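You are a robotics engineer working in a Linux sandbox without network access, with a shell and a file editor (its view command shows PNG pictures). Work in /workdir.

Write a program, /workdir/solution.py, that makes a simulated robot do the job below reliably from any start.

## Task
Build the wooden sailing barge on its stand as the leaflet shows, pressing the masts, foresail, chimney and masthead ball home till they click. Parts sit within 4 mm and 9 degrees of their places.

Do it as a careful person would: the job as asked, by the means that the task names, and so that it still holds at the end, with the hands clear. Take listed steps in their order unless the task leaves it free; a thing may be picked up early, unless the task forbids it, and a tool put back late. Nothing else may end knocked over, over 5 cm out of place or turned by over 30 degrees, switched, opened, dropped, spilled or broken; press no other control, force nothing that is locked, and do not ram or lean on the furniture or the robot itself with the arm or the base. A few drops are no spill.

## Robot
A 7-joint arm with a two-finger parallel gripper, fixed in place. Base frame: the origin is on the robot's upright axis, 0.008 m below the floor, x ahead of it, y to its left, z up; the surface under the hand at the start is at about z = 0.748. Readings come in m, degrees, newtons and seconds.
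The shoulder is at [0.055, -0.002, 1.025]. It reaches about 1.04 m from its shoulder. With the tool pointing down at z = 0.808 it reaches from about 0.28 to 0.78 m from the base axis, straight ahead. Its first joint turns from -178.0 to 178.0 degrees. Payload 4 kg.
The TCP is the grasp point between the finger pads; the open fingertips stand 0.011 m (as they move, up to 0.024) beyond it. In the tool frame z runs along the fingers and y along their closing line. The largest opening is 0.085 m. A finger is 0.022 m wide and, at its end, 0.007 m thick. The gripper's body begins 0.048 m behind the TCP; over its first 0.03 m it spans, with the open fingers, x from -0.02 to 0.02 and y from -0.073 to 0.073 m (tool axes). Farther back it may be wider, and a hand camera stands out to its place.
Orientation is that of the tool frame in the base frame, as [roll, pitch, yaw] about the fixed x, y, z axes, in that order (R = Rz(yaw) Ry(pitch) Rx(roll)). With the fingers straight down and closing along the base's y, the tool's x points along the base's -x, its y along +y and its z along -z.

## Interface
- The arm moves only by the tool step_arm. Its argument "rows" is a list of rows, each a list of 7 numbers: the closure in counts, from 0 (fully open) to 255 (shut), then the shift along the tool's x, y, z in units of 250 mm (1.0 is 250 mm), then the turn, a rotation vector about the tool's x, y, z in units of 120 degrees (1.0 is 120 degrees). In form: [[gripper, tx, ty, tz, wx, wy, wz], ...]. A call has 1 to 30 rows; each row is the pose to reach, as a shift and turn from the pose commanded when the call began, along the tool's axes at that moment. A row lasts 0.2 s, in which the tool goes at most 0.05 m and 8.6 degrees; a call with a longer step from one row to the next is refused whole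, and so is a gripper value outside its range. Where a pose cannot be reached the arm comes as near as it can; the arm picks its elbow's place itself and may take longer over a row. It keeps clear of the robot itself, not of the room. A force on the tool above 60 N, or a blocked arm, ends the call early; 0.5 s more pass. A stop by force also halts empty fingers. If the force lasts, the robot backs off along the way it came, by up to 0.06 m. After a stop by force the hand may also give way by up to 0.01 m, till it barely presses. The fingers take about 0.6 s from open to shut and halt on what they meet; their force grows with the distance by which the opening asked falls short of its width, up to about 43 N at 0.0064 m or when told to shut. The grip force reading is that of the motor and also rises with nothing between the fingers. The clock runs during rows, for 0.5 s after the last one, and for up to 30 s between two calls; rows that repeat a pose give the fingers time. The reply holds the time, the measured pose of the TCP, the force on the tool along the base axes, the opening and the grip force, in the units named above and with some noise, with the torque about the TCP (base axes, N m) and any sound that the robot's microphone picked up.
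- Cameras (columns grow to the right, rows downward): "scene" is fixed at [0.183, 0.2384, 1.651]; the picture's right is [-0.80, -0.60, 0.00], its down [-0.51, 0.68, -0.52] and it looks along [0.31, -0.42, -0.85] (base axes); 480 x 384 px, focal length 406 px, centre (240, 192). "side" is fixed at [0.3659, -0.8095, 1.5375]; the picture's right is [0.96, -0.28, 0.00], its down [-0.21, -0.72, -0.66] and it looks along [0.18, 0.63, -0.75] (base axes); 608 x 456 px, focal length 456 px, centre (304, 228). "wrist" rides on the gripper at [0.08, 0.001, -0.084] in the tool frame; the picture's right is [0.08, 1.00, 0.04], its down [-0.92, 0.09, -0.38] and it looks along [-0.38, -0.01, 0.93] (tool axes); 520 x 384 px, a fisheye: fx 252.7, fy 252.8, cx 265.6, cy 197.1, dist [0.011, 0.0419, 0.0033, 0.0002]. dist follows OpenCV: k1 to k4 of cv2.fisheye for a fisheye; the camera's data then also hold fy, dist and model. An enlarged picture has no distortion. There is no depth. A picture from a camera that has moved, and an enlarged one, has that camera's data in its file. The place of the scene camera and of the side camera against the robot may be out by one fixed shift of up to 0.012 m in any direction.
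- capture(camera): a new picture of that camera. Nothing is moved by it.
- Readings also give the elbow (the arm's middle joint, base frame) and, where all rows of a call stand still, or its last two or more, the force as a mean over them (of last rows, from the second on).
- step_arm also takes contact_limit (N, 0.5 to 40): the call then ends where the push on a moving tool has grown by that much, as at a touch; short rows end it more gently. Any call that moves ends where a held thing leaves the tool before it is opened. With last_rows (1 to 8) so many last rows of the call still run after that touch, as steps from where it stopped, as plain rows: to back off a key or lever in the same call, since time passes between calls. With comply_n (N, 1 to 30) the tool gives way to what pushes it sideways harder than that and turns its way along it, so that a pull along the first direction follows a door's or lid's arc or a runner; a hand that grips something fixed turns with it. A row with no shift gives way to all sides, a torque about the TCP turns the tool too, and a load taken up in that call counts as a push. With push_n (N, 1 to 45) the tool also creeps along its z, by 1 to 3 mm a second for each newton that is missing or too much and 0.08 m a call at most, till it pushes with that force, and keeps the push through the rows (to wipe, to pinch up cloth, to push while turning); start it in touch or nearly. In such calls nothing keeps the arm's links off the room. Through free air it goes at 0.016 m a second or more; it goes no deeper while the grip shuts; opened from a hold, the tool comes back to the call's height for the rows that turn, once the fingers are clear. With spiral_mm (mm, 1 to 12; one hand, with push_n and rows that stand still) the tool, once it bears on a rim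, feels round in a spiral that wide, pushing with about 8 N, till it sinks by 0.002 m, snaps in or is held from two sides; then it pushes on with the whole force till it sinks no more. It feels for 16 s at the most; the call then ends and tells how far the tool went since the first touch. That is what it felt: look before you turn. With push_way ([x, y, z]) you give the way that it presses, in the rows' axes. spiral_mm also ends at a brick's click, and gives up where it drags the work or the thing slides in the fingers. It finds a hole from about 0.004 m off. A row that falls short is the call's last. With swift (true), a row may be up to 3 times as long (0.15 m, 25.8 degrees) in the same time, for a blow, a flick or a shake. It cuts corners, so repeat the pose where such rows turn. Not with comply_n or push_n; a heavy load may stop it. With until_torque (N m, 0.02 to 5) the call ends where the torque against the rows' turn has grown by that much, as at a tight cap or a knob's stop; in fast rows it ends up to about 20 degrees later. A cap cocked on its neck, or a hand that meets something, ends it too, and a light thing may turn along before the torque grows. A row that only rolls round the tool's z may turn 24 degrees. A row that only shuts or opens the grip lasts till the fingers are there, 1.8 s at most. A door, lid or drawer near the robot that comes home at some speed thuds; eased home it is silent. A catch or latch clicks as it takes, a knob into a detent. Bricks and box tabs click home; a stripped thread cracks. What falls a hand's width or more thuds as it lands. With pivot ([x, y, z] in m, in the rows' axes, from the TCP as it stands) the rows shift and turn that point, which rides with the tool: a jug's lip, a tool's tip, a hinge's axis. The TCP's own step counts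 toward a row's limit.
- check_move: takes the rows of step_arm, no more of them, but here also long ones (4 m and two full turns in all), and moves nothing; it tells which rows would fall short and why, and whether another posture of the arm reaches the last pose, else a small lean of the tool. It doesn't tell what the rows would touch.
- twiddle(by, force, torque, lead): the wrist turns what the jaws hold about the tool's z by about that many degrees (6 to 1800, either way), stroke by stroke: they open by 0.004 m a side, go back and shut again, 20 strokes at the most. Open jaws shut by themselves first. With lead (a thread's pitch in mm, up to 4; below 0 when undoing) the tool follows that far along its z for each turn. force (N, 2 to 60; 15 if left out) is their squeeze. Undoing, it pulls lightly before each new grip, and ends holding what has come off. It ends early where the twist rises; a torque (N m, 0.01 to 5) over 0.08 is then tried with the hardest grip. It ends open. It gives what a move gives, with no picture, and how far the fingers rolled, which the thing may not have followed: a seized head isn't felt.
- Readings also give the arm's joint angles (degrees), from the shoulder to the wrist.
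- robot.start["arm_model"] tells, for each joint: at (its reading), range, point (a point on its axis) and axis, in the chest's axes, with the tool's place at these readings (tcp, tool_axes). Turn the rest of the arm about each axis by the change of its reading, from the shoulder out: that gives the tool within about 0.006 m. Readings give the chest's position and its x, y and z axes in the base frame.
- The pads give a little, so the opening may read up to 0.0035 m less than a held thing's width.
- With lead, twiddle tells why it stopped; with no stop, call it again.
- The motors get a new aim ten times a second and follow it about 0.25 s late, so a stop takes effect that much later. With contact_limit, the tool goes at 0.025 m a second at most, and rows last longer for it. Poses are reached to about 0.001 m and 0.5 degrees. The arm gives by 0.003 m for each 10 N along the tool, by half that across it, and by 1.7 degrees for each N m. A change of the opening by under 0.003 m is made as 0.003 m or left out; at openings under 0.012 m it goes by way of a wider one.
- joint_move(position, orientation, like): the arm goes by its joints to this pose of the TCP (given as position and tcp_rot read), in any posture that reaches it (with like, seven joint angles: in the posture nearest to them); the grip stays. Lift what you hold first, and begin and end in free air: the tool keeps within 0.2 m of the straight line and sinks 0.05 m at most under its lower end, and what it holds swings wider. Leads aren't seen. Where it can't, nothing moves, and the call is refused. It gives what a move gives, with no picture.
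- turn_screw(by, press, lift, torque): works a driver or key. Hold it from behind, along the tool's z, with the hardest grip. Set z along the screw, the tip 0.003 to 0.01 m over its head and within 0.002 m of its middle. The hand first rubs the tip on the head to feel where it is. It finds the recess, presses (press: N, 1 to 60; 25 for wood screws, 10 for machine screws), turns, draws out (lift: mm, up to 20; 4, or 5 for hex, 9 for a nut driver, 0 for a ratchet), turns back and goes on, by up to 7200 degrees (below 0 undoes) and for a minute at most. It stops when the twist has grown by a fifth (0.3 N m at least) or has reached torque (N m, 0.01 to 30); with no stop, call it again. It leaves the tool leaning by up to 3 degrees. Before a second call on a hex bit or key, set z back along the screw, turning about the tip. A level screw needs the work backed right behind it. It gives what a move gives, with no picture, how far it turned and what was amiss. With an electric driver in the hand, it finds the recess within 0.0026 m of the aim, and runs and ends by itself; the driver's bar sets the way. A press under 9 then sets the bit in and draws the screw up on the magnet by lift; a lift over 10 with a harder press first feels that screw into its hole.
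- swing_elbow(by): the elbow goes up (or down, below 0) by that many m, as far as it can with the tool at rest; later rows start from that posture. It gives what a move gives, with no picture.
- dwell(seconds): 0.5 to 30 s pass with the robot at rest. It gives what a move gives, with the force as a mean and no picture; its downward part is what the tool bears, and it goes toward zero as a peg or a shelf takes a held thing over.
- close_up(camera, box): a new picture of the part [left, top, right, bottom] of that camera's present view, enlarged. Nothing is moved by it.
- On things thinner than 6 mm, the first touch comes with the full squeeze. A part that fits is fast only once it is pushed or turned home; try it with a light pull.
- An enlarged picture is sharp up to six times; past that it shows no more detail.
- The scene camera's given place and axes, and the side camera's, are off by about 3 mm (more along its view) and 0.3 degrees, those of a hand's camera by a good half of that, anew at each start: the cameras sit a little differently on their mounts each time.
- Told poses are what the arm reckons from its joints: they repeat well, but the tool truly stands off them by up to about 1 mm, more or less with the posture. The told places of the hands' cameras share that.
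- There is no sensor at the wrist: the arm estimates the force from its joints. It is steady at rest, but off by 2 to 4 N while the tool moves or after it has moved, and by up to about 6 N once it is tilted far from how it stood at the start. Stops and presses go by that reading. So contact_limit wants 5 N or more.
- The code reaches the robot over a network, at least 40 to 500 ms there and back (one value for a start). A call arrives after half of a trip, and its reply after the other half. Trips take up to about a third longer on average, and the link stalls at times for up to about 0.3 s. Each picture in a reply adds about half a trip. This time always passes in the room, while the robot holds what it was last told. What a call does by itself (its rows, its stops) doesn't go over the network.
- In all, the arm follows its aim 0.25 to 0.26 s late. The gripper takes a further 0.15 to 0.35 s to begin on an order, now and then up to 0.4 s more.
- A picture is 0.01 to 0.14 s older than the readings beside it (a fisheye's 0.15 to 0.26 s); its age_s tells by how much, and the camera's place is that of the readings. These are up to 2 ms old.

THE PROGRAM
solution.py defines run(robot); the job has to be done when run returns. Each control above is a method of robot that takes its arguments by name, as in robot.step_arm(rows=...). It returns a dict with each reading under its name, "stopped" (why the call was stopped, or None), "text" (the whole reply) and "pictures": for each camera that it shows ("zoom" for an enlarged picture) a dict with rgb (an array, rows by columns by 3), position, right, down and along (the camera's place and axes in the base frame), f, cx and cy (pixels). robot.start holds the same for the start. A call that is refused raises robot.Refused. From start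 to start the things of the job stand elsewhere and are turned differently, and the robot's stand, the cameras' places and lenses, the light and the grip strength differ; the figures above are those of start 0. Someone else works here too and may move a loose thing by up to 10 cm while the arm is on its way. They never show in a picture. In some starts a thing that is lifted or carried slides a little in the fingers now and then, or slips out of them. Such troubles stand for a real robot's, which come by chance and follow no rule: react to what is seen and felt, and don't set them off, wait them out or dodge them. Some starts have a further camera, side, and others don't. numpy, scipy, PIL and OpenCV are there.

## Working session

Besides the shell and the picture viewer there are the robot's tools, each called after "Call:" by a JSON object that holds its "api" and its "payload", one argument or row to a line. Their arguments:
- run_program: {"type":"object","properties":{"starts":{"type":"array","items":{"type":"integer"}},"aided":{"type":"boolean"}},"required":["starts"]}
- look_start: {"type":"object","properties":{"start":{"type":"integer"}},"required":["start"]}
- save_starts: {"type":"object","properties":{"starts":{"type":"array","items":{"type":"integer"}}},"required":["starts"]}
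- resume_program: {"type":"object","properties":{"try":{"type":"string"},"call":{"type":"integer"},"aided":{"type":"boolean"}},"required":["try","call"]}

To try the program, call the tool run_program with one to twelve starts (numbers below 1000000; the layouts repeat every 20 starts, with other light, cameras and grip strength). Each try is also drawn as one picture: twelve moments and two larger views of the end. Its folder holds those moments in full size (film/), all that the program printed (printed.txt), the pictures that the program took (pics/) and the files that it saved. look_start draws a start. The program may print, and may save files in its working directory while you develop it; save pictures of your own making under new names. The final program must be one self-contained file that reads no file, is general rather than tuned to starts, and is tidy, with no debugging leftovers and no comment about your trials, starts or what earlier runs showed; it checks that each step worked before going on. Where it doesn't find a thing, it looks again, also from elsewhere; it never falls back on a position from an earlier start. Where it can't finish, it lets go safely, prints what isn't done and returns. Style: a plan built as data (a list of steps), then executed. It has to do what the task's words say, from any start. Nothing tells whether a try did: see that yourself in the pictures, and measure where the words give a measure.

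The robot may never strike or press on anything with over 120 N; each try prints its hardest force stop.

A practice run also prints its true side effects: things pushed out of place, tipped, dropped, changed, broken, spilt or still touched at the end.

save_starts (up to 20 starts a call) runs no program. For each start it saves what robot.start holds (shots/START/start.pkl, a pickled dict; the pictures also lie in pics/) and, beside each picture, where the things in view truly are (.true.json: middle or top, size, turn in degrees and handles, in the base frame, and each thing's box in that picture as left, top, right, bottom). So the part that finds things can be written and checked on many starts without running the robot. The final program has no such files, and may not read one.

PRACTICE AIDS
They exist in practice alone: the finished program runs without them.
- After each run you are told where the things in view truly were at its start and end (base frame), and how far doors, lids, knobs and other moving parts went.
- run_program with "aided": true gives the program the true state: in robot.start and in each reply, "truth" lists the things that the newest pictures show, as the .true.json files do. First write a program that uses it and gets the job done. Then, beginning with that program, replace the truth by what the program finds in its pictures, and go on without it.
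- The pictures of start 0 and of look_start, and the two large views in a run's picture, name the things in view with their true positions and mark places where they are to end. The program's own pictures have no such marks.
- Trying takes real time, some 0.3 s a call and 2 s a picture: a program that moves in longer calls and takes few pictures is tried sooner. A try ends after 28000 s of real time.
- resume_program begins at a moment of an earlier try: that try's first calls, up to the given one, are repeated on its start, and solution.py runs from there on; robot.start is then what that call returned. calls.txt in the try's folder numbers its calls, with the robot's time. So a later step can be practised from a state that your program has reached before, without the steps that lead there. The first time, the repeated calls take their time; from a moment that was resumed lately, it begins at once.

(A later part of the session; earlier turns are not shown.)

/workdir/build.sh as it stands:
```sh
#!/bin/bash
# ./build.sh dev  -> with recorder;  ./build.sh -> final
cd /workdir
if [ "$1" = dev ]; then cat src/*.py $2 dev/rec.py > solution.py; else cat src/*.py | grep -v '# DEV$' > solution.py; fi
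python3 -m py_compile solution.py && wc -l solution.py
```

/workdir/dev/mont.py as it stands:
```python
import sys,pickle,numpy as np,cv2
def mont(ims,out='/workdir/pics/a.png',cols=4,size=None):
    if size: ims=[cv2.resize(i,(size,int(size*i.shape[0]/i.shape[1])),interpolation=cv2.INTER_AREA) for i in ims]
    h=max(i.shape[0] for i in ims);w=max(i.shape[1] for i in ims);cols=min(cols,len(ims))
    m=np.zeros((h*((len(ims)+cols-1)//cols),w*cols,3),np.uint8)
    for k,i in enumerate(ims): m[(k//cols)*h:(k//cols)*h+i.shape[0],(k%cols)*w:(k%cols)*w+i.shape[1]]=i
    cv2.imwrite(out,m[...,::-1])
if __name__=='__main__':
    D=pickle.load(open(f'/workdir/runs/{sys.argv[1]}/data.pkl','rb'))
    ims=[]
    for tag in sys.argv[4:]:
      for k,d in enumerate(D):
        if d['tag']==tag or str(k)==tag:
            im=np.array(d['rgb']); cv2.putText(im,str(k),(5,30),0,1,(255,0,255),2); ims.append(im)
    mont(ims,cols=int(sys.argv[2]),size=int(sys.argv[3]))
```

```bash
cd /workdir && cat src/h_hand.py src/i_survey.py src/f_spot.py; cat dev/inject.py dev/lg.sh
```

```text
# ---------------------------------------------------------------- getting about and looking

class Hand(Arm):
    """The arm with its camera, moving clear of what is on the bench."""

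    def __init__(self, robot):
        super().__init__(robot)
        self.camera = inverse(self.tool) @ camera_pose(robot.start["pictures"]["wrist"])
        self.mount, self.scene_mount = np.eye(4), None
        self.bench = None
        self.held, self.hold, self.taken, self.width = None, None, None, 0.0

    def follow(self, poses, **options):
        """Also keeps track of the held part, and notices when it is gone."""
        arrived, part = super().follow(poses, **options), self.held
        if part:
            part.pose = self.tool @ self.hold
            if self.opening < min(3.0, 0.35 * self.width):
                self.held = None
                self.bench.forget(part)
                raise Trouble("it slipped out of the fingers")
        return arrived

    def pinch(self):
        """The point between the fingers' ends."""
        return apply(self.tool, (0, 0, fingertip(self.width) - 6))

    def room(self, tool, points):
        room = self.bench.room(tool, self.boxes(self.opening), points)
        return min(room, self.bench.room(tool @ self.hold, self.held.shape.boxes, points)) if self.held else room

    def leg(self, a, b, stride=42.0):
        """Poses from one polar pose to another, close enough together for a row each."""
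        step = b - a
        way = np.linalg.norm([np.radians(step[0]) * max(a[1], b[1]), step[1], step[2]])
        swing = abs(step[0]) + np.linalg.norm(step[3:]) * 1.1
        return self.from_polar(np.linspace(a, b, int(max(way, swing * 5.2) / stride) + 2))

    def route(self, goal):
        """A low path to the goal that stays in reach and clear of everything, or None."""
        points = self.bench.obstacles(self.held)
        ends = self.polar(self.aim), self.polar(goal)
        needs = [min(10.0, self.room(T, points) - 0.7) for T in (self.aim, goal)]

        def passable(a, b, need):
            poses = self.leg(a, b, 14.0)
            stuck = np.isinf(self.strain(poses, SLACK + 2, self.cocked))
            return (not stuck[stuck.argmin() if a is ends[0] else 0:].any()
                    and all(self.room(T, points) > need for T in poses[1:]))

        for rise, draw_in, lean in sorted(itertools.product((0, 25, 55, 90, 140, 200, 270), (0, 70, 180), (1, 0.5, 0)),
                                          key=lambda way: way[0] + 0.7 * way[1] + 150 * (1 - way[2])):
            top = max(ends[0][2], ends[1][2]) + rise
            a, b = (np.r_[end[0], end[1] + np.clip(480 - end[1], -draw_in, draw_in), top, end[3:5] * lean, end[5]] for end in ends)
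            if (passable(ends[0], a, needs[0]) and passable(b, ends[1], needs[1])
                    and passable(a, b, 10.0 if rise else max(5.0, min(needs)))):
                return np.concatenate([self.leg(p, q)[1:] for p, q in ((ends[0], a), (a, b), (b, ends[1]))])
        return None

    def cock_wrist(self, goal, cocked):
        """A hand that lies level, pointing outwards, needs the wrist cocked back; that is changed high over the boat."""
        if cocked and not self.cocked:
            self.travel(self.rest())
            self.jump(shifted(goal, (self.bench.table + 450 - goal[2, 3]) * Z), True)
        elif self.cocked and not cocked:
            self.move(shifted(self.aim, (self.bench.table + 450 - self.aim[2, 3]) * Z))
            self.jump(self.rest())

    def travel(self, goal):
        drooping, cocked = (self.strain(goal, SLACK, way) for way in (False, True))
        for _ in range(3):
            if apart(goal, self.aim)[1] > 15:
                self.cock_wrist(goal, bool(cocked + COCKING_COST < drooping))
            self.raise_elbow()
            path = self.route(goal)
            if path is None:
                break
            if self.follow(path):
                return
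            self.unwind()
        raise Trouble("there is no clear way for the arm")

    def rest(self):
        """An easy pose high over the table, on the arm's present bearing."""
        bearing, *_, spin = self.polar(self.aim)
        return self.from_polar([bearing, 400, self.bench.table + 300, 0, 0, np.clip(spin, -90, 90)])[0]

    def unwind(self):
        """Rises into free air and brings the elbow back up."""
        high = self.rest()
        self.cock_wrist(high, False)
        self.move(shifted(self.aim, np.clip(high[2, 3] - 20 - self.aim[2, 3], 0, 80) * Z))
        self.move(pose(high[:3, 3], self.aim[:3, :3]))
        self.jump(high)

    def close_up(self, camera, place, point, half):
        """An enlarged picture of a camera at a place, showing half mm to each side of a point."""
        lens, local = self.robot.start["pictures"][camera], apply(inverse(place), point)
        flat = (local[:2] + half * np.array([(-1, 0), (1, 0), (0, -1), (0, 1)])) / local[2]
        if camera == "wrist":
            flat = cv2.fisheye.distortPoints(flat[None], np.eye(3), np.array(lens["dist"], float))[0]
        pixels, size = flat * lens["f"] + (lens["cx"], lens["cy"]), np.array(np.shape(lens["rgb"])[1::-1])
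        box = np.r_[pixels.min(0).clip(0, size - 30), pixels.max(0).clip(30, size)]
        return self.robot.close_up(camera=camera, box=box.tolist())["pictures"]["zoom"]

    def watch(self, point, half):
        """An enlarged picture of the fixed camera, whose place is set right by the hull where that shows."""
        picture = self.close_up("scene", self.scene_mount @ camera_pose(self.robot.start["pictures"]["scene"]), point, half)
        view, hull = View(picture, np.eye(4), self.scene_mount), self.bench.hull
        joints = np.array([self.shoulder, self.elbow, apply(self.tool, -WRIST_TO_TCP * Z)])[:, None]
        joints = joints + box_corners(np.full((1, 3, 2), (-45, 45)))
        view.paint(view.covered, [*np.hstack([joints[:2], joints[1:]]), *apply(self.tool, box_corners(self.boxes(self.opening)))], 2)
        T = fit_pose(hull.shape, hull.pose, [view], trust(0.5, 0.01), (2.0, 1.0), most=1500,
                     blockers=self.bench.blockers(hull, self.bench.board))
        LOG('watch', T[:3, 3] - hull.pose[:3, 3])  # DEV
        view.remount(hull.pose @ inverse(T) @ self.scene_mount)
        return view

    def zoom(self, point, half, patience=3):
        """An enlarged picture of the hand's camera, taken with the arm at rest."""
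        picture = self.close_up("wrist", self.tool @ self.camera, point, half)
        before, self.tool = self.tool, camera_pose(picture) @ inverse(self.camera)
        if apart(before, self.tool)[0] > 0.6 and patience:
            return self.zoom(point, half, patience - 1)
        view = View(picture, self.tool, self.mount)
        view.paint(view.covered, apply(self.tool, box_corners(finger_boxes(self.opening))), 1 + view.f / 200)
        return view

    def look(self, point, half, distance, sight=-Z, spin=None):
        """Brings the camera to look at a point, as nearly along the wished line of sight as the arm allows."""
        self.cock_wrist(self.aim, False)
        bearing = self.polar(pose(point, DOWNWARD))[0]
        spin = self.polar(self.aim)[5] if spin is None else spin
        turns = np.array(list(itertools.product([bearing], [0], [0], (-25, 0, 25), range(-60, 21, 10), spin + np.arange(-120, 121, 30))))
        options = []
        for slant, farther in itertools.product((-5, 10, 20), (0, 70, 160)):
            tools = self.from_polar(turns)
            ray = turn(Y, -slant) @ Z
            tools[:, :3, 3] = point - tools[:, :3, :3] @ (self.camera[:3, 3] + (distance + farther) * ray)
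            costs = self.strain(tools) + angle(tools[:, :3, :3] @ ray, sight) / 15 + abs(turns[:, 5] - spin) / 90
            options += zip(costs + farther / 50 + (slant < 0), tools)
        points = self.bench.obstacles(self.held)
        for cost, tool in sorted(options, key=lambda option: option[0])[:600]:
            if np.isfinite(cost) and self.room(tool, points) > 12 and self.route(tool) is not None:
                self.travel(tool)
                return self.zoom(point, half)
        raise Trouble("the camera cannot get there")


# ---------------------------------------------------------------- finding the hull

# Place along the hull, line of sight in the hull's axes, and spin of the hand.
HULL_VIEWS = [(90, (0.6, 0.3, -1), 90), (-90, (-0.3, 0.3, -1), 90), (0, (0, 0.8, -1), 0), (30, (0, 0, -1), 0),
              (-90, (-0.6, 0.3, -1), -90), (90, (0.3, 0.3, -1), -90)]


def find_hull(hand):
    """Finds the board in a fixed camera, then measures the hull closely with the hand's camera."""
    hand.jump(hand.from_polar(np.r_[hand.polar(hand.aim)[:3], 0, 0, 0])[0])
    level = hand.shoulder[2] - 275
    cameras = [name for name in ("scene", "side") if name in hand.robot.start["pictures"]]
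    for bearing, camera in itertools.product((None, 70, -70), cameras):
        if bearing is not None:
            hand.jump(hand.from_polar([bearing, 350, level + 330, 0, 0, 0])[0])
        score, T = find_board(View(hand.robot.capture(camera=camera)["pictures"][camera], np.eye(4)), level)
        if score < 0.25:
            continue
        hand.bench = Bench(shifted(T, 20 * Z), 1.0)
        views = [hand.look(T[:3, 3], 190, 380, spin=0)]
        support, T = place_level(hand.bench.hull.shape, T, views[0], range(-30, 31, 10))
        if support > 0.45:
            break
    else:
        raise Trouble("the hull is not to be seen")
    hand.bench, scale = Bench(T, 1.0), 1.0
    hand.bench.expect_masts()
    for x, sight, spin in HULL_VIEWS:
        views.append(hand.look(apply(T, (x, 0, 0)), 85, 230, T[:3, :3] @ sight, spin))
        if len(views) in (2, len(HULL_VIEWS) + 1):
            T, scale, hand.mount = measure_hull(views, T, scale, hand.mount)
    hand.bench = Bench(T, scale)
    hand.bench.expect_masts()


def measure_scene_camera(hand):
    """Finds the fixed camera's true place by the measured hull, with the arm drawn back."""
    hull = hand.bench.hull
    hand.travel(hand.rest())
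    picture = hand.close_up("scene", camera_pose(hand.robot.start["pictures"]["scene"]), hull.pose[:3, 3], 190)
    view = View(picture, np.eye(4))
    _, T = place_level(hull.shape, hull.pose, view)
    T = fit_pose(hull.shape, T, [view], trust(8, 0.3), anchor=hull.pose, most=1500)
    LOG('scene camera', edge_support(hull.shape, T, [view]), T[:3, 3] - hull.pose[:3, 3], turn_vector((hull.pose @ inverse(T))[:3, :3]))  # DEV
    if edge_support(hull.shape, T, [view]) > LIKELY:
        hand.scene_mount = hull.pose @ inverse(T)


def find_boat_again(hand):
    """The board lies loose on the table and the hull on its stand: finds both where they have slid."""
    bench = hand.bench
    hull, board, blockers = bench.hull, bench.board, bench.blockers(bench.hull, bench.board)
    whole = hand.look(hull.pose[:3, 3], 370, 380, spin=0)
    support, T = place_level(board.shape, board.pose, whole, blockers=bench.blockers(board))
    LOG('refind board', support, (inverse(board.pose) @ T)[:3, 3], apart(T, board.pose)[1])  # DEV
    if support > LIKELY and np.greater(apart(T, board.pose), (4, 1)).any():
        board.pose = T
    _, T = place_level(hull.shape, hull.pose, hand.zoom(hull.pose[:3, 3], 220), blockers=blockers)
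    views = [hand.look(apply(T, (x, 0, 0)), 80, 260, T[:3, :3] @ (0, 0.4, -1), 0) for x in (-110, 110)]
    blockers = [(shape, T @ inverse(hull.pose) @ at) for shape, at in blockers]
    T = fit_pose(hull.shape, T, views, trust((9, 9, 0.03), (0.03, 0.03, 3)), most=1500, blockers=blockers)
    LOG('refind hull', edge_support(hull.shape, T, views, blockers), (inverse(hull.pose) @ T)[:3, 3], apart(T, hull.pose)[1])  # DEV
    if edge_support(hull.shape, T, views, blockers) < LIKELY:
        raise Trouble("the hull is not where it was")
    motion = T @ inverse(hull.pose)
    for thing in bench.boat():
        thing.pose = motion @ thing.pose


# ---------------------------------------------------------------- telling the parts in pictures

# Ranges of hue, saturation and brightness.
COLOURS = {
    "red": ((-25, 19), (0.5, 1), (0.1, 1)),
    "orange": ((-12, 30), (0.45, 1), (0.1, 1)),
    "rust": ((-20, 25), (0.35, 1), (0.1, 1)),
    "wood": ((11, 50), (0.3, 1), (0.12, 1)),
    "ochre": ((19, 58), (0.4, 1), (0.12, 1)),
    "green": ((75, 168), (0.17, 1), (0.08, 1)),
    "blue": ((205, 255), (0.35, 1), (0.08, 1)),
    "white": ((-60, 300), (0, 0.28), (0.35, 1)),
    "black": ((-60, 300), (0, 0.4), (0, 0.38)),
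}
SURE, LIKELY = 0.65, 0.42

Blob = namedtuple("Blob", "mask middle radius")


def likeness(rgb, colour):
    """How well pixels pass for one of the kit's colours, from 0 to 1."""
    if colour == "striped":
        return np.maximum(likeness(rgb, "orange"), likeness(rgb, "white"))
    hsv = cv2.cvtColor(np.float32(rgb).reshape(1, -1, 3) / 255, cv2.COLOR_RGB2HSV).reshape(np.shape(rgb))
    hsv[..., 0] = (hsv[..., 0] + 60) % 360 - 60
    low, high = np.transpose(COLOURS[colour])
    return np.clip(1 + np.minimum(hsv - low, high - hsv) / (10, 0.12, 0.1), 0, 1).prod(-1)


def colour_support(shape, T, views, blockers=()):
    """The share of a shape's visible skin that has the right colour in the pictures."""
    found = [np.zeros(1)]
    for view in views:
        eye = apply(inverse(T), view.eye)
        index = np.flatnonzero((unit(eye - shape.skin) * shape.normals).sum(1) > 0.4)
        index = index[::len(index) // 150 + 1]
        index = index[~shape.hides(shape.skin[index], eye) & in_sight(apply(T, shape.skin[index]), view, blockers)]
        rgb = view.pick(view.smooth, view.project(apply(T, shape.skin[index])))
        found += [likeness(rgb[shape.colours[index] == colour], colour) for colour in set(shape.colours[index])]
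    return float(np.concatenate(found).mean())


def agreement(shape, T, views, blockers=()):
    return edge_support(shape, T, views, blockers) * min(1.0, 0.3 + colour_support(shape, T, views, blockers))


def alike(name, T):
    """All the poses in which a part looks the same as in this one; for a round part, the first has its y level."""
    if KIT[name].turns == ROUND and abs(T[2, 2]) < 0.9:
        T = T @ pose(rotation=turn(Z, np.degrees(np.arctan2(T[2, 1], T[2, 0]))))
    return np.array([T @ pose(rotation=turn(Z, 360 * k / KIT[name].turns)) for k in range(KIT[name].turns)])


@functools.lru_cache(maxsize=None)
def rest_turns(name):
    """The rotations in which a part can lie on a level top, the steadiest first."""
    shape = Shape(KIT[name].pieces)
    if not shape.walls:
        return [np.eye(3)]
    grid = shape.middle + np.stack(np.meshgrid(*[np.linspace(-0.5, 0.5, 30)] * 3), -1).reshape(-1, 3) * np.ptp(shape.corners, 0)
    corners = shape.corners - grid[shape.contains(grid)].mean(0)
    stands, rests = [], []
    for face in np.unique(ConvexHull(corners).equations.round(4), axis=0):
        rotation = turn_onto(-face[:3], Z)
        lying = corners @ rotation.T
        foot = cv2.convexHull(np.float32(lying[lying[:, 2] < lying[:, 2].min() + 0.2, :2]))
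        stands.append((cv2.pointPolygonTest(foot, (0, 0), True), rotation))
    for margin, rotation in sorted(stands, key=lambda stand: -stand[0]):
        turns = alike(name, pose(rotation=rotation))[:, :3, :3]
        if margin > -0.4 and all(angle(turns[:, 2], rest[2]).min() > 20 for rest in rests):
            rests.append(turns[0])
    return rests[:3] if KIT[name].turns == ROUND else rests


def yaw_span(name, rest):
    """Over how many degrees a lying part has to be turned before it looks the same again."""
    return 360 / KIT[name].turns if abs(rest[2, 2]) > 0.99 else 360


def find_blobs(bench, view, known, within=None):
    """Masks round the clear edges that belong neither to the board nor to a known thing."""
    zoom = view.zoom_at(view.on_level(view.size / 2, bench.water))
    ground = view.on_level(np.indices(view.size).T, bench.water)
    hue = cv2.cvtColor(view.smooth, cv2.COLOR_RGB2HSV)[..., 0]
    afloat = bench.off_board(ground) < -RIM
    sample = hue[afloat & is_water(view.smooth)]
    water = afloat & (abs(hue - (np.median(sample) if len(sample) else 0)) < 17)
    disc = cv2.getStructuringElement(cv2.MORPH_ELLIPSE, (2 * int(1.5 * zoom) + 1,) * 2)
    explained = cv2.erode(np.uint8(water), disc) | view.covered | np.uint8(bench.local(ground)[..., 1] > 135)
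    for inset, z in ((0, TABLE), (0, WATER), (RIM, WATER)):
        rim = oblong(*np.add(BOARD, (inset, -inset, inset, -inset)))
        rim = np.linspace(rim, np.roll(rim, -1, 0), 30, axis=1).reshape(-1, 2)
        cv2.polylines(explained, [np.int32(view.project(bench.at(at_height(rim, z))))], True, 1, int(4.5 * zoom))
    for thing in known:
        view.paint(explained, [apply(thing.pose, solid) for solid in thing.shape.solids[thing is bench.board:]], 2.5 * zoom)
    edges = (cv2.Canny(np.uint8(view.smooth), 25, 55, L2gradient=True) > 0) & (explained == 0)
    if within is not None:
        edges &= within
    count, labels = cv2.connectedComponents(cv2.dilate(np.uint8(edges), disc, iterations=2))
    pixels, owners = np.argwhere(edges)[:, ::-1], labels[edges]
    blobs = []
    for label in np.flatnonzero(np.bincount(owners, minlength=count) > 25 * zoom):
        outline = cv2.convexHull(np.int32(pixels[owners == label]))
        middle, radius = cv2.minEnclosingCircle(outline)
        if min(cv2.minAreaRect(outline)[1]) > 5.5 * zoom:
            mask = cv2.dilate(cv2.fillConvexPoly(np.zeros_like(explained), outline, 1), disc) > 0
            blobs.append(Blob(mask, view.on_level(middle, bench.water + 8), radius / zoom))
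    return blobs


def guesses(bench, chart, blob, name):
    """Rough poses in which a part may lie with its middle in a blob, the likeliest first."""
    view, shape = chart.view, bench.shapes[name]
    zoom = view.zoom_at(blob.middle)
    stride = max(2, int(1.7 * zoom))
    mask = blob.mask[::stride, ::stride]
    tones, counts = np.unique(shape.colours, return_counts=True)
    tinted = mask * likeness(view.smooth[::stride, ::stride], tones[counts.argmax()].replace("striped", "orange"))
    if blob.radius < 0.5 * shape.radius or tinted.sum() * (stride / zoom) ** 2 < 4 * shape.radius:
        return []
    width = int(min(shape.radius, 20) * 1.4 * zoom / stride)
    count, groups = cv2.connectedComponents(np.uint8(mask & (cv2.blur(tinted, (width, width)) > 0.1)))
    found = []
    for group, rest in itertools.product(range(1, count), rest_turns(name)):
        pixels = np.argwhere(groups == group)[:, ::-1] * stride
        spot = view.on_level(pixels.mean(0), bench.water)
        places = view.on_level(pixels, spot[2] - bench.height(spot) - ((shape.corners - shape.middle) @ rest[2]).min())
        middle = places.mean(0)
        turns = [turn(Z, yaw) @ rest for yaw in np.arange(0, yaw_span(name, rest), np.clip(330 / shape.radius, 5, 15))]
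        trials = [best_shift([chart], shape, pose(middle - R @ shape.middle, R), places - middle) for R in turns]
        trials.sort(key=lambda trial: -trial[0])
        found += trials[:1] + [trial for trial in trials if apart(trial[1], trials[0][1])[1] > 40][:1]
    found = [(score * min(1.0, 0.4 + colour_support(shape, T, [view])), T) for score, T in found]
    return [T for score, T in sorted(found, key=lambda trial: -trial[0]) if score > 0.35][:5]


def showing(views, shape, T):
    """The pictures that show most of a shape."""
    return [view for view in views if view.shows(view.project(apply(T, shape.cloud))).mean() > 0.65]


def fit_lying(bench, name, T, views, blockers):
    """Fits a loose part so that it rests on the board or the table, level unless leaning fits better."""
    shape = bench.shapes[name]
    views = showing(views, shape, T)[:3]
    if not views:
        return Thing(name, shape, T)

    def settled(T, tilt):
        for reaches in ((3.0, 2.0), (1.5, 0.8)):
            sight = apply(T, shape.middle) - views[0].eye
            T = shifted(T, -sight / sight[2] * bench.height(apply(T, shape.cloud)).min())
            T = fit_pose(shape, T, views, trust((10, 10, 0.1 + tilt / 15), (tilt, tilt, 15)), reaches, blockers=blockers)
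        afloat = abs(bench.height(apply(T, shape.cloud)).min())
        return Thing(name, shape, T, agreement(shape, T, views, blockers) - 0.02 * afloat)

    ups = np.concatenate([alike(name, pose(rotation=rest))[:, 2, :3] for rest in rest_turns(name)]) @ T[:3, :3].T
    level = settled(turned_about(T, apply(T, shape.middle), turn_onto(ups[ups[:, 2].argmax()], Z)), 0.2)
    leaning = settled(fit_pose(shape, T, views, trust(8, 12), (4.0, 3.0), blockers=blockers), 10)
    on_edge = abs(bench.off_board(leaning.cloud())).min() < 2
    leaning.score -= 0.02 if on_edge else 0.06
    return max(level, leaning, key=lambda part: part.score)


def overlap(a, b):
    """The larger share of either thing that lies in the other's place, seen from above."""
    if np.linalg.norm(a.middle() - b.middle()) > a.shape.radius + b.shape.radius:
        return 0.0
    clouds = [a.cloud()[:, :2], b.cloud()[:, :2]]
    return max((cKDTree(one).query(other)[0] < 2).mean() for one, other in (clouds, clouds[::-1]))


def explain(bench, chart, blob, names, known, views, depth=3):
    """Every likely reading of a blob as a part, and of what is left of it beside the best reading."""
    blockers = [(thing.shape, thing.pose) for thing in known]
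    parts = [fit_lying(bench, name, T, views, blockers) for name in names for T in guesses(bench, chart, blob, name)]
    parts = sorted((part for part in parts if part.score > LIKELY), key=lambda part: -part.score)
    if parts and depth and blob.radius > 15:
        known = known + parts[:1]
        for rest in find_blobs(bench, chart.view, known, blob.mask):
            parts += explain(bench, chart, rest, names, known, views, depth - 1)
    return parts


def choose_readings(parts, names):
    """The best readings that do not contradict each other, each name at most as often as it is listed."""
    found, wanted = [], list(names)
    for part in sorted(parts, key=lambda part: -part.score):
        if part.name in wanted and all(overlap(part, other) < 0.5 for other in found):
            wanted.remove(part.name)
            found.append(part)
    return found




# ---------------------------------------------------------------- DEV: practice drops, to exercise the recovery
_INJ = {}
_hfollow = Hand.follow
def _ifollow(self, poses, **options):
    if 'rng' not in _INJ:
        rng = _INJ['rng'] = np.random.default_rng(int(abs(sum(self.robot.start['pictures']['scene']['position'])) * 1e6))
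        others = list(rng.permutation([n for n in KIT if n not in HOLDERS]))
        _INJ[str(rng.choice(list(HOLDERS)))] = rng.uniform(0.2, 1)
        _INJ[others[0]] = rng.uniform(0.85, 1); _INJ[others[1]] = rng.uniform(0.2, 0.9)
    if self.held and self.held.name in _INJ and not options and len(poses) >= 6:
        k = max(1, int(_INJ.pop(self.held.name) * len(poses)))
        _hfollow(self, poses[:k])
        LOG('INJECT', self.held.name, self.bench.local(self.held.middle())); print('INJECT', self.held.name, self.bench.local(self.held.middle()).round())
        self.closure = max(0., (FULL_OPENING - self.opening - 14) / FULL_OPENING * 255); Arm.follow(self, [self.aim])
        Arm.follow(self, [self.aim @ pose((0, 0, -20 * i)) for i in (1, 2)])
        self.closure = 255.; Arm.follow(self, [self.aim])
        return _hfollow(self, [self.aim])
    return _hfollow(self, poses, **options)
Hand.follow = _ifollow
#!/bin/bash
# lg.sh run 'from-regex' nlines [nth]
awk -v p="$2" -v n="${4:-1}" '$0~p{c++} c>=n' /workdir/runs/$1/log.txt | head -${3:-40} | sed -e 's/np.float64(\([0-9.]*\))/\1/g' -e 's/; the commanded pose.*//' -e 's/the force on the tool changed by as much as was asked/touch/' -e "s/{'contact_limit': \([0-9]*\)}/cl\1/" -e 's/mean force: /mF/' -e 's/step_arm/sa/' -e 's/  */ /g' -e 's/\[ /[/g' -e 's/, /,/g'| cut -c1-260
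```

```bash
cd /workdir && ./build.sh dev; cat dev/rec.py dev/lib.py dev/show.py; grep -n "INJECT\|TROUBLE" runs/026_start16/log.txt | head -20
```

```text
2154 solution.py


# ---------------------------------------------------------------- DEV: recorder
import pickle as _pk, time as _time, traceback as _tb
_LOG = []
def LOG(*a):
    if not _LOG: _LOG.append(open('log.txt', 'w'))
    with np.printoptions(precision=2, suppress=True, linewidth=200):
        print(*[('%.2f' % x if isinstance(x, (float, np.floating)) else x) for x in a], file=_LOG[0], flush=True)
_TN = {'port leeboard': 'leeboard', 'starboard leeboard': 'leeboard', 'barrel': 'toy barrel', 'chimney': 'stove chimney'}
_DEV = {}
def TRUTH(p):
    t = _DEV.get('truth') or []
    t = t['things'] if isinstance(t, dict) else t
    c = [np.array(x['centre']) * 1000 for x in t if x['name'] == _TN.get(p.name, p.name)]
    return min((p.middle() - x for x in c), key=np.linalg.norm).round(1) if c else ''
def SHOW(tag, views, p):
    b = _DEV['b'].bench
    _pk.dump((tag, _DEV['rec'].n, [v.n for v in views], p.name, p.pose, p.score, [(q.name, q.pose, q.seated) for q in b.parts]), _DEV['show']); _DEV['show'].flush()
def DEVINIT(b):
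    _DEV.update(b=b, show=open('show.pkl', 'wb'))
    _pk.dump((b.bench.hull.pose, b.bench.scale, b.mount), open('cal.pkl', 'wb'))
    LOG('hull', b.bench.hull.pose[:3, 3], 'scale %.4f' % b.bench.scale, 'mount', b.mount[:3, 3])
_zoom = Hand.zoom
def _z(self, *a):
    v = _zoom(self, *a); v.n = _DEV['rec'].n; return v
Hand.zoom = _z
_watch = Hand.watch
def _w(self, *a):
    v = _watch(self, *a); v.n = _DEV['rec'].n
    with open('watch.pkl', 'ab') as f: _pk.dump((v.n, v.camera, cv2.imencode('.png', v.covered)[1], self.tool @ self.taken if self.held else None), f)
    return v
Hand.watch = _w
class Rec:
    def __init__(s, robot):
        s._r = robot; s.start = robot.start; s.Refused = robot.Refused; s.n = 0; _DEV['rec'] = s
        s.f = open('rec.pkl', 'wb'); s.dump('start', {}, robot.start)
    def dump(s, name, kw, r):
        r = dict(r)
        if 'pictures' in r:
            r['pictures'] = {k: dict(v, rgb=cv2.imencode('.png', np.asarray(v['rgb']), [cv2.IMWRITE_PNG_COMPRESSION, 1])[1]) for k, v in r['pictures'].items()}
        _pk.dump((name, kw, r), s.f); s.f.flush()
    def __getattr__(s, name):
        def call(**kw):
            try: r = getattr(s._r, name)(**kw)
            except s.Refused as e:
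                LOG('REFUSED', name, e); raise
            s.n += 1; s.dump(name, kw, r)
            if r.get('truth'): _DEV['truth'] = r['truth']
            extra = [l for l in r['text'].split('\n') if l.split(':')[0] not in ('t', 'position', 'tcp_rot', 'force', 'torque', 'opening', 'gripper_force', 'joint angles', 'elbow', 'chest position', 'chest axes', "joints allow a turn about the tool's z of")]
            if 'position' in r: LOG('  #%d' % s.n, name, len(kw.get('rows', ())), {k: v for k, v in kw.items() if k not in ('rows', 'like', 'position', 'orientation', 'push_way')} or '', 't', r['t'], np.array(r['position']) * 1000, 'F', r['force'], 'op %.1f' % (r['opening'] * 1000), 'j', [round(j) for j in r['joint angles']], *extra)
            else: LOG('  #%d' % s.n, name, kw.get('camera'))
            return r
        return call
_run = run
def run(robot):
    t = _time.time(); c = _time.process_time(); rec = Rec(robot)
    try: _run(rec)
    except Exception: print(_tb.format_exc()[-900:]); LOG(_tb.format_exc())
    print('calls', rec.n, 'real %.0f cpu %.0f' % (_time.time() - t, _time.process_time() - c))
import glob,pickle,json,sys,os,time
os.environ['OPENBLAS_NUM_THREADS']='1'
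for _f in sorted(glob.glob('/workdir/src/*.py')): exec(compile(open(_f).read(),_f,'exec'))
sys.path.insert(0,'/workdir/dev')
from mont import mont
np.set_printoptions(precision=2,suppress=True,linewidth=200)
def draw(shape,T,v,im=None,col=(255,0,255),most=900,r=10):
    im=v.rgb.copy() if im is None else im
    i=shape.visible_dots(apply(inverse(T),v.eye),most)
    for u in v.project(apply(T,shape.dots[i])): cv2.circle(im,tuple(int(x) for x in np.rint(np.clip(u,-1e4,1e4)*16)),r,col,-1,cv2.LINE_AA,4)
    return im
def loadall(name):
    out=[]
    try:
        f=open(name,'rb')
        while True: out.append(pickle.load(f))
    except Exception: return out
WATCH={}
def loadrec(folder):
    WATCH.clear(); WATCH.update({w[0]:w[1:] for w in loadall(folder+'/watch.pkl')}); return loadall(folder+'/rec.pkl')
def pic(p): return dict(p,rgb=cv2.imdecode(p['rgb'],1)) if p['rgb'].ndim<3 else p
def toolof(r): return pose(np.array(r['position'])*1000,Rotation.from_euler('xyz',r['tcp_rot'],degrees=True).as_matrix())
def recviews(rec,mount=np.eye(4),which=None):
    V={}; c0=inverse(toolof(rec[0][2]))@camera_pose(rec[0][2]['pictures']['wrist'])
    for n,(name,kw,r) in enumerate(rec):
        if 'position' in r: tool=toolof(r); op=r['opening']*1000
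        if name=='close_up' and (which is None or n in which):
            if kw['camera']!='wrist':
                v=V[n]=View(pic(r['pictures']['zoom']),np.eye(4)); v.n=n; v.truth=r.get('truth')
                if n in WATCH: v.remount(WATCH[n][0]@inverse(v.told)); v.covered=cv2.imdecode(WATCH[n][1],0)
                continue
            tool=camera_pose(r['pictures']['zoom'])@inverse(c0); v=V[n]=View(pic(r['pictures']['zoom']),tool,mount); v.truth=r.get('truth'); v.n=n
            v.paint(v.covered,apply(tool,box_corners(finger_boxes(op))),1+v.f/200)
    return V
TN={'port leeboard':'leeboard','starboard leeboard':'leeboard','barrel':'toy barrel','chimney':'stove chimney'}
def things(t): return t['things'] if isinstance(t,dict) else (t or [])
def versus(p,truth):
    c=[np.array(t['centre'])*1000 for t in truth if t['name']==TN.get(p.name,p.name)]
    return min((p.middle()-x for x in c),key=np.linalg.norm) if c else None
def crop(v,shape,T,size=240,half=None,text=''):
    c=apply(T,shape.middle); half=(half or shape.radius*1.3+5)*v.zoom_at(c); u=v.project(c); k=size/2/half
    M=np.array([[k,0,size/2-k*u[0]],[0,k,size/2-k*u[1]]]); im=cv2.warpAffine(v.rgb,M,(size,size),flags=cv2.INTER_CUBIC)
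    i=shape.visible_dots(apply(inverse(T),v.eye),250)
    for q in v.project(apply(T,shape.dots[i])): cv2.circle(im,tuple(int(x) for x in np.rint((M[:,:2]@q+M[:,2])*16)),10,(255,0,255),-1,cv2.LINE_AA,4)
    cv2.putText(im,text,(2,14),0,.45,(0,0,0),3); cv2.putText(im,text,(2,14),0,.45,(255,255,255),1)
    return im
def LOG(*a): print(*[('%.2f'%x if isinstance(x,(float,np.floating)) else x) for x in a])
def SHOW(*a): pass
def TRUTH(p): return None
def fakehand(rec,b,m):
    st=dict(rec[0][2]); st['pictures']={k:pic(v) for k,v in st['pictures'].items()}
    h=Hand(type('R',(),dict(start=st))); h.bench=b; h.mount=m; return h
def state(run,call,tag=None):
    """hand, bench, part, record of the last SHOW at or before a call"""
    d='/workdir/runs/'+run; T,k,m=pickle.load(open(d+'/cal.pkl','rb')); b=Bench(T,k); rec=loadrec(d)
    S=[s for s in loadall(d+'/show.pkl') if s[1]<=call and tag in(None,s[0])][-1]
    for n,P,seated in S[6]:
        t=Thing(n,b.shapes[n],P,1.); t.seated=seated; b.parts.append(t)
    for t in b.parts:
        if t.seated and t.name=='rudder': b.hull.pose=t.pose@pose(-np.multiply(PLAN[2].place,k))
    p=min((t for t in b.parts if t.name==S[3]),key=lambda t:apart(t.pose,S[4])[0]); p.before=p.pose; p.pose=S[4]
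    h=fakehand(rec,b,m); r=[x[2] for x in rec[:S[1]+1] if 'position' in x[2]][-1]; h.note(r); h.aim=h.tool
    return h,b,p,S,rec
# show.py run from to [cols] [size]  : overlays of SHOW records with call numbers in range
exec(open('/workdir/dev/lib.py').read())
d='/workdir/runs/'+sys.argv[1]; T,k,m=pickle.load(open(d+'/cal.pkl','rb')); b=Bench(T,k); rec=loadrec(d)
S=[]; f=open(d+'/show.pkl','rb')
while True:
    try: S.append(pickle.load(f))
    except Exception: break
a,e=int(sys.argv[2]),int(sys.argv[3]); V=recviews(rec,m,range(a,e+1)); ims=[]
for n,v in V.items():
    im=v.rgb.copy(); t=str(n)
    for tag,no,vs,name,P,score,parts in S:
        if vs[0]==n or (tag=='hold' and n in vs): draw(b.shapes[name],P,v,im,most=300,r=14); t+=' %s %.2f'%(tag[:5],score)
    cv2.putText(im,t,(4,26),0,.9,(0,0,0),5); cv2.putText(im,t,(4,26),0,.9,(255,255,255),2); ims.append(im)
mont(ims,cols=int(sys.argv[4]) if len(sys.argv)>4 else 4,size=int(sys.argv[5]) if len(sys.argv)>5 else 330)
146:INJECT starboard leeboard [ -67.14 -111.42   28.61]
151:TROUBLE starboard leeboard it slipped out of the fingers
423:INJECT deck cabin [-88.16  -0.4   54.5 ]
428:TROUBLE deck cabin it slipped out of the fingers
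483:TROUBLE deck cabin there is no clear way for the arm
572:TROUBLE deck cabin it is no longer where it was
618:TROUBLE deck cabin it is no longer where it was
671:TROUBLE deck cabin it is no longer where it was
718:TROUBLE deck cabin there is no room for the fingers over it
777:TROUBLE deck cabin it is no longer where it was
```

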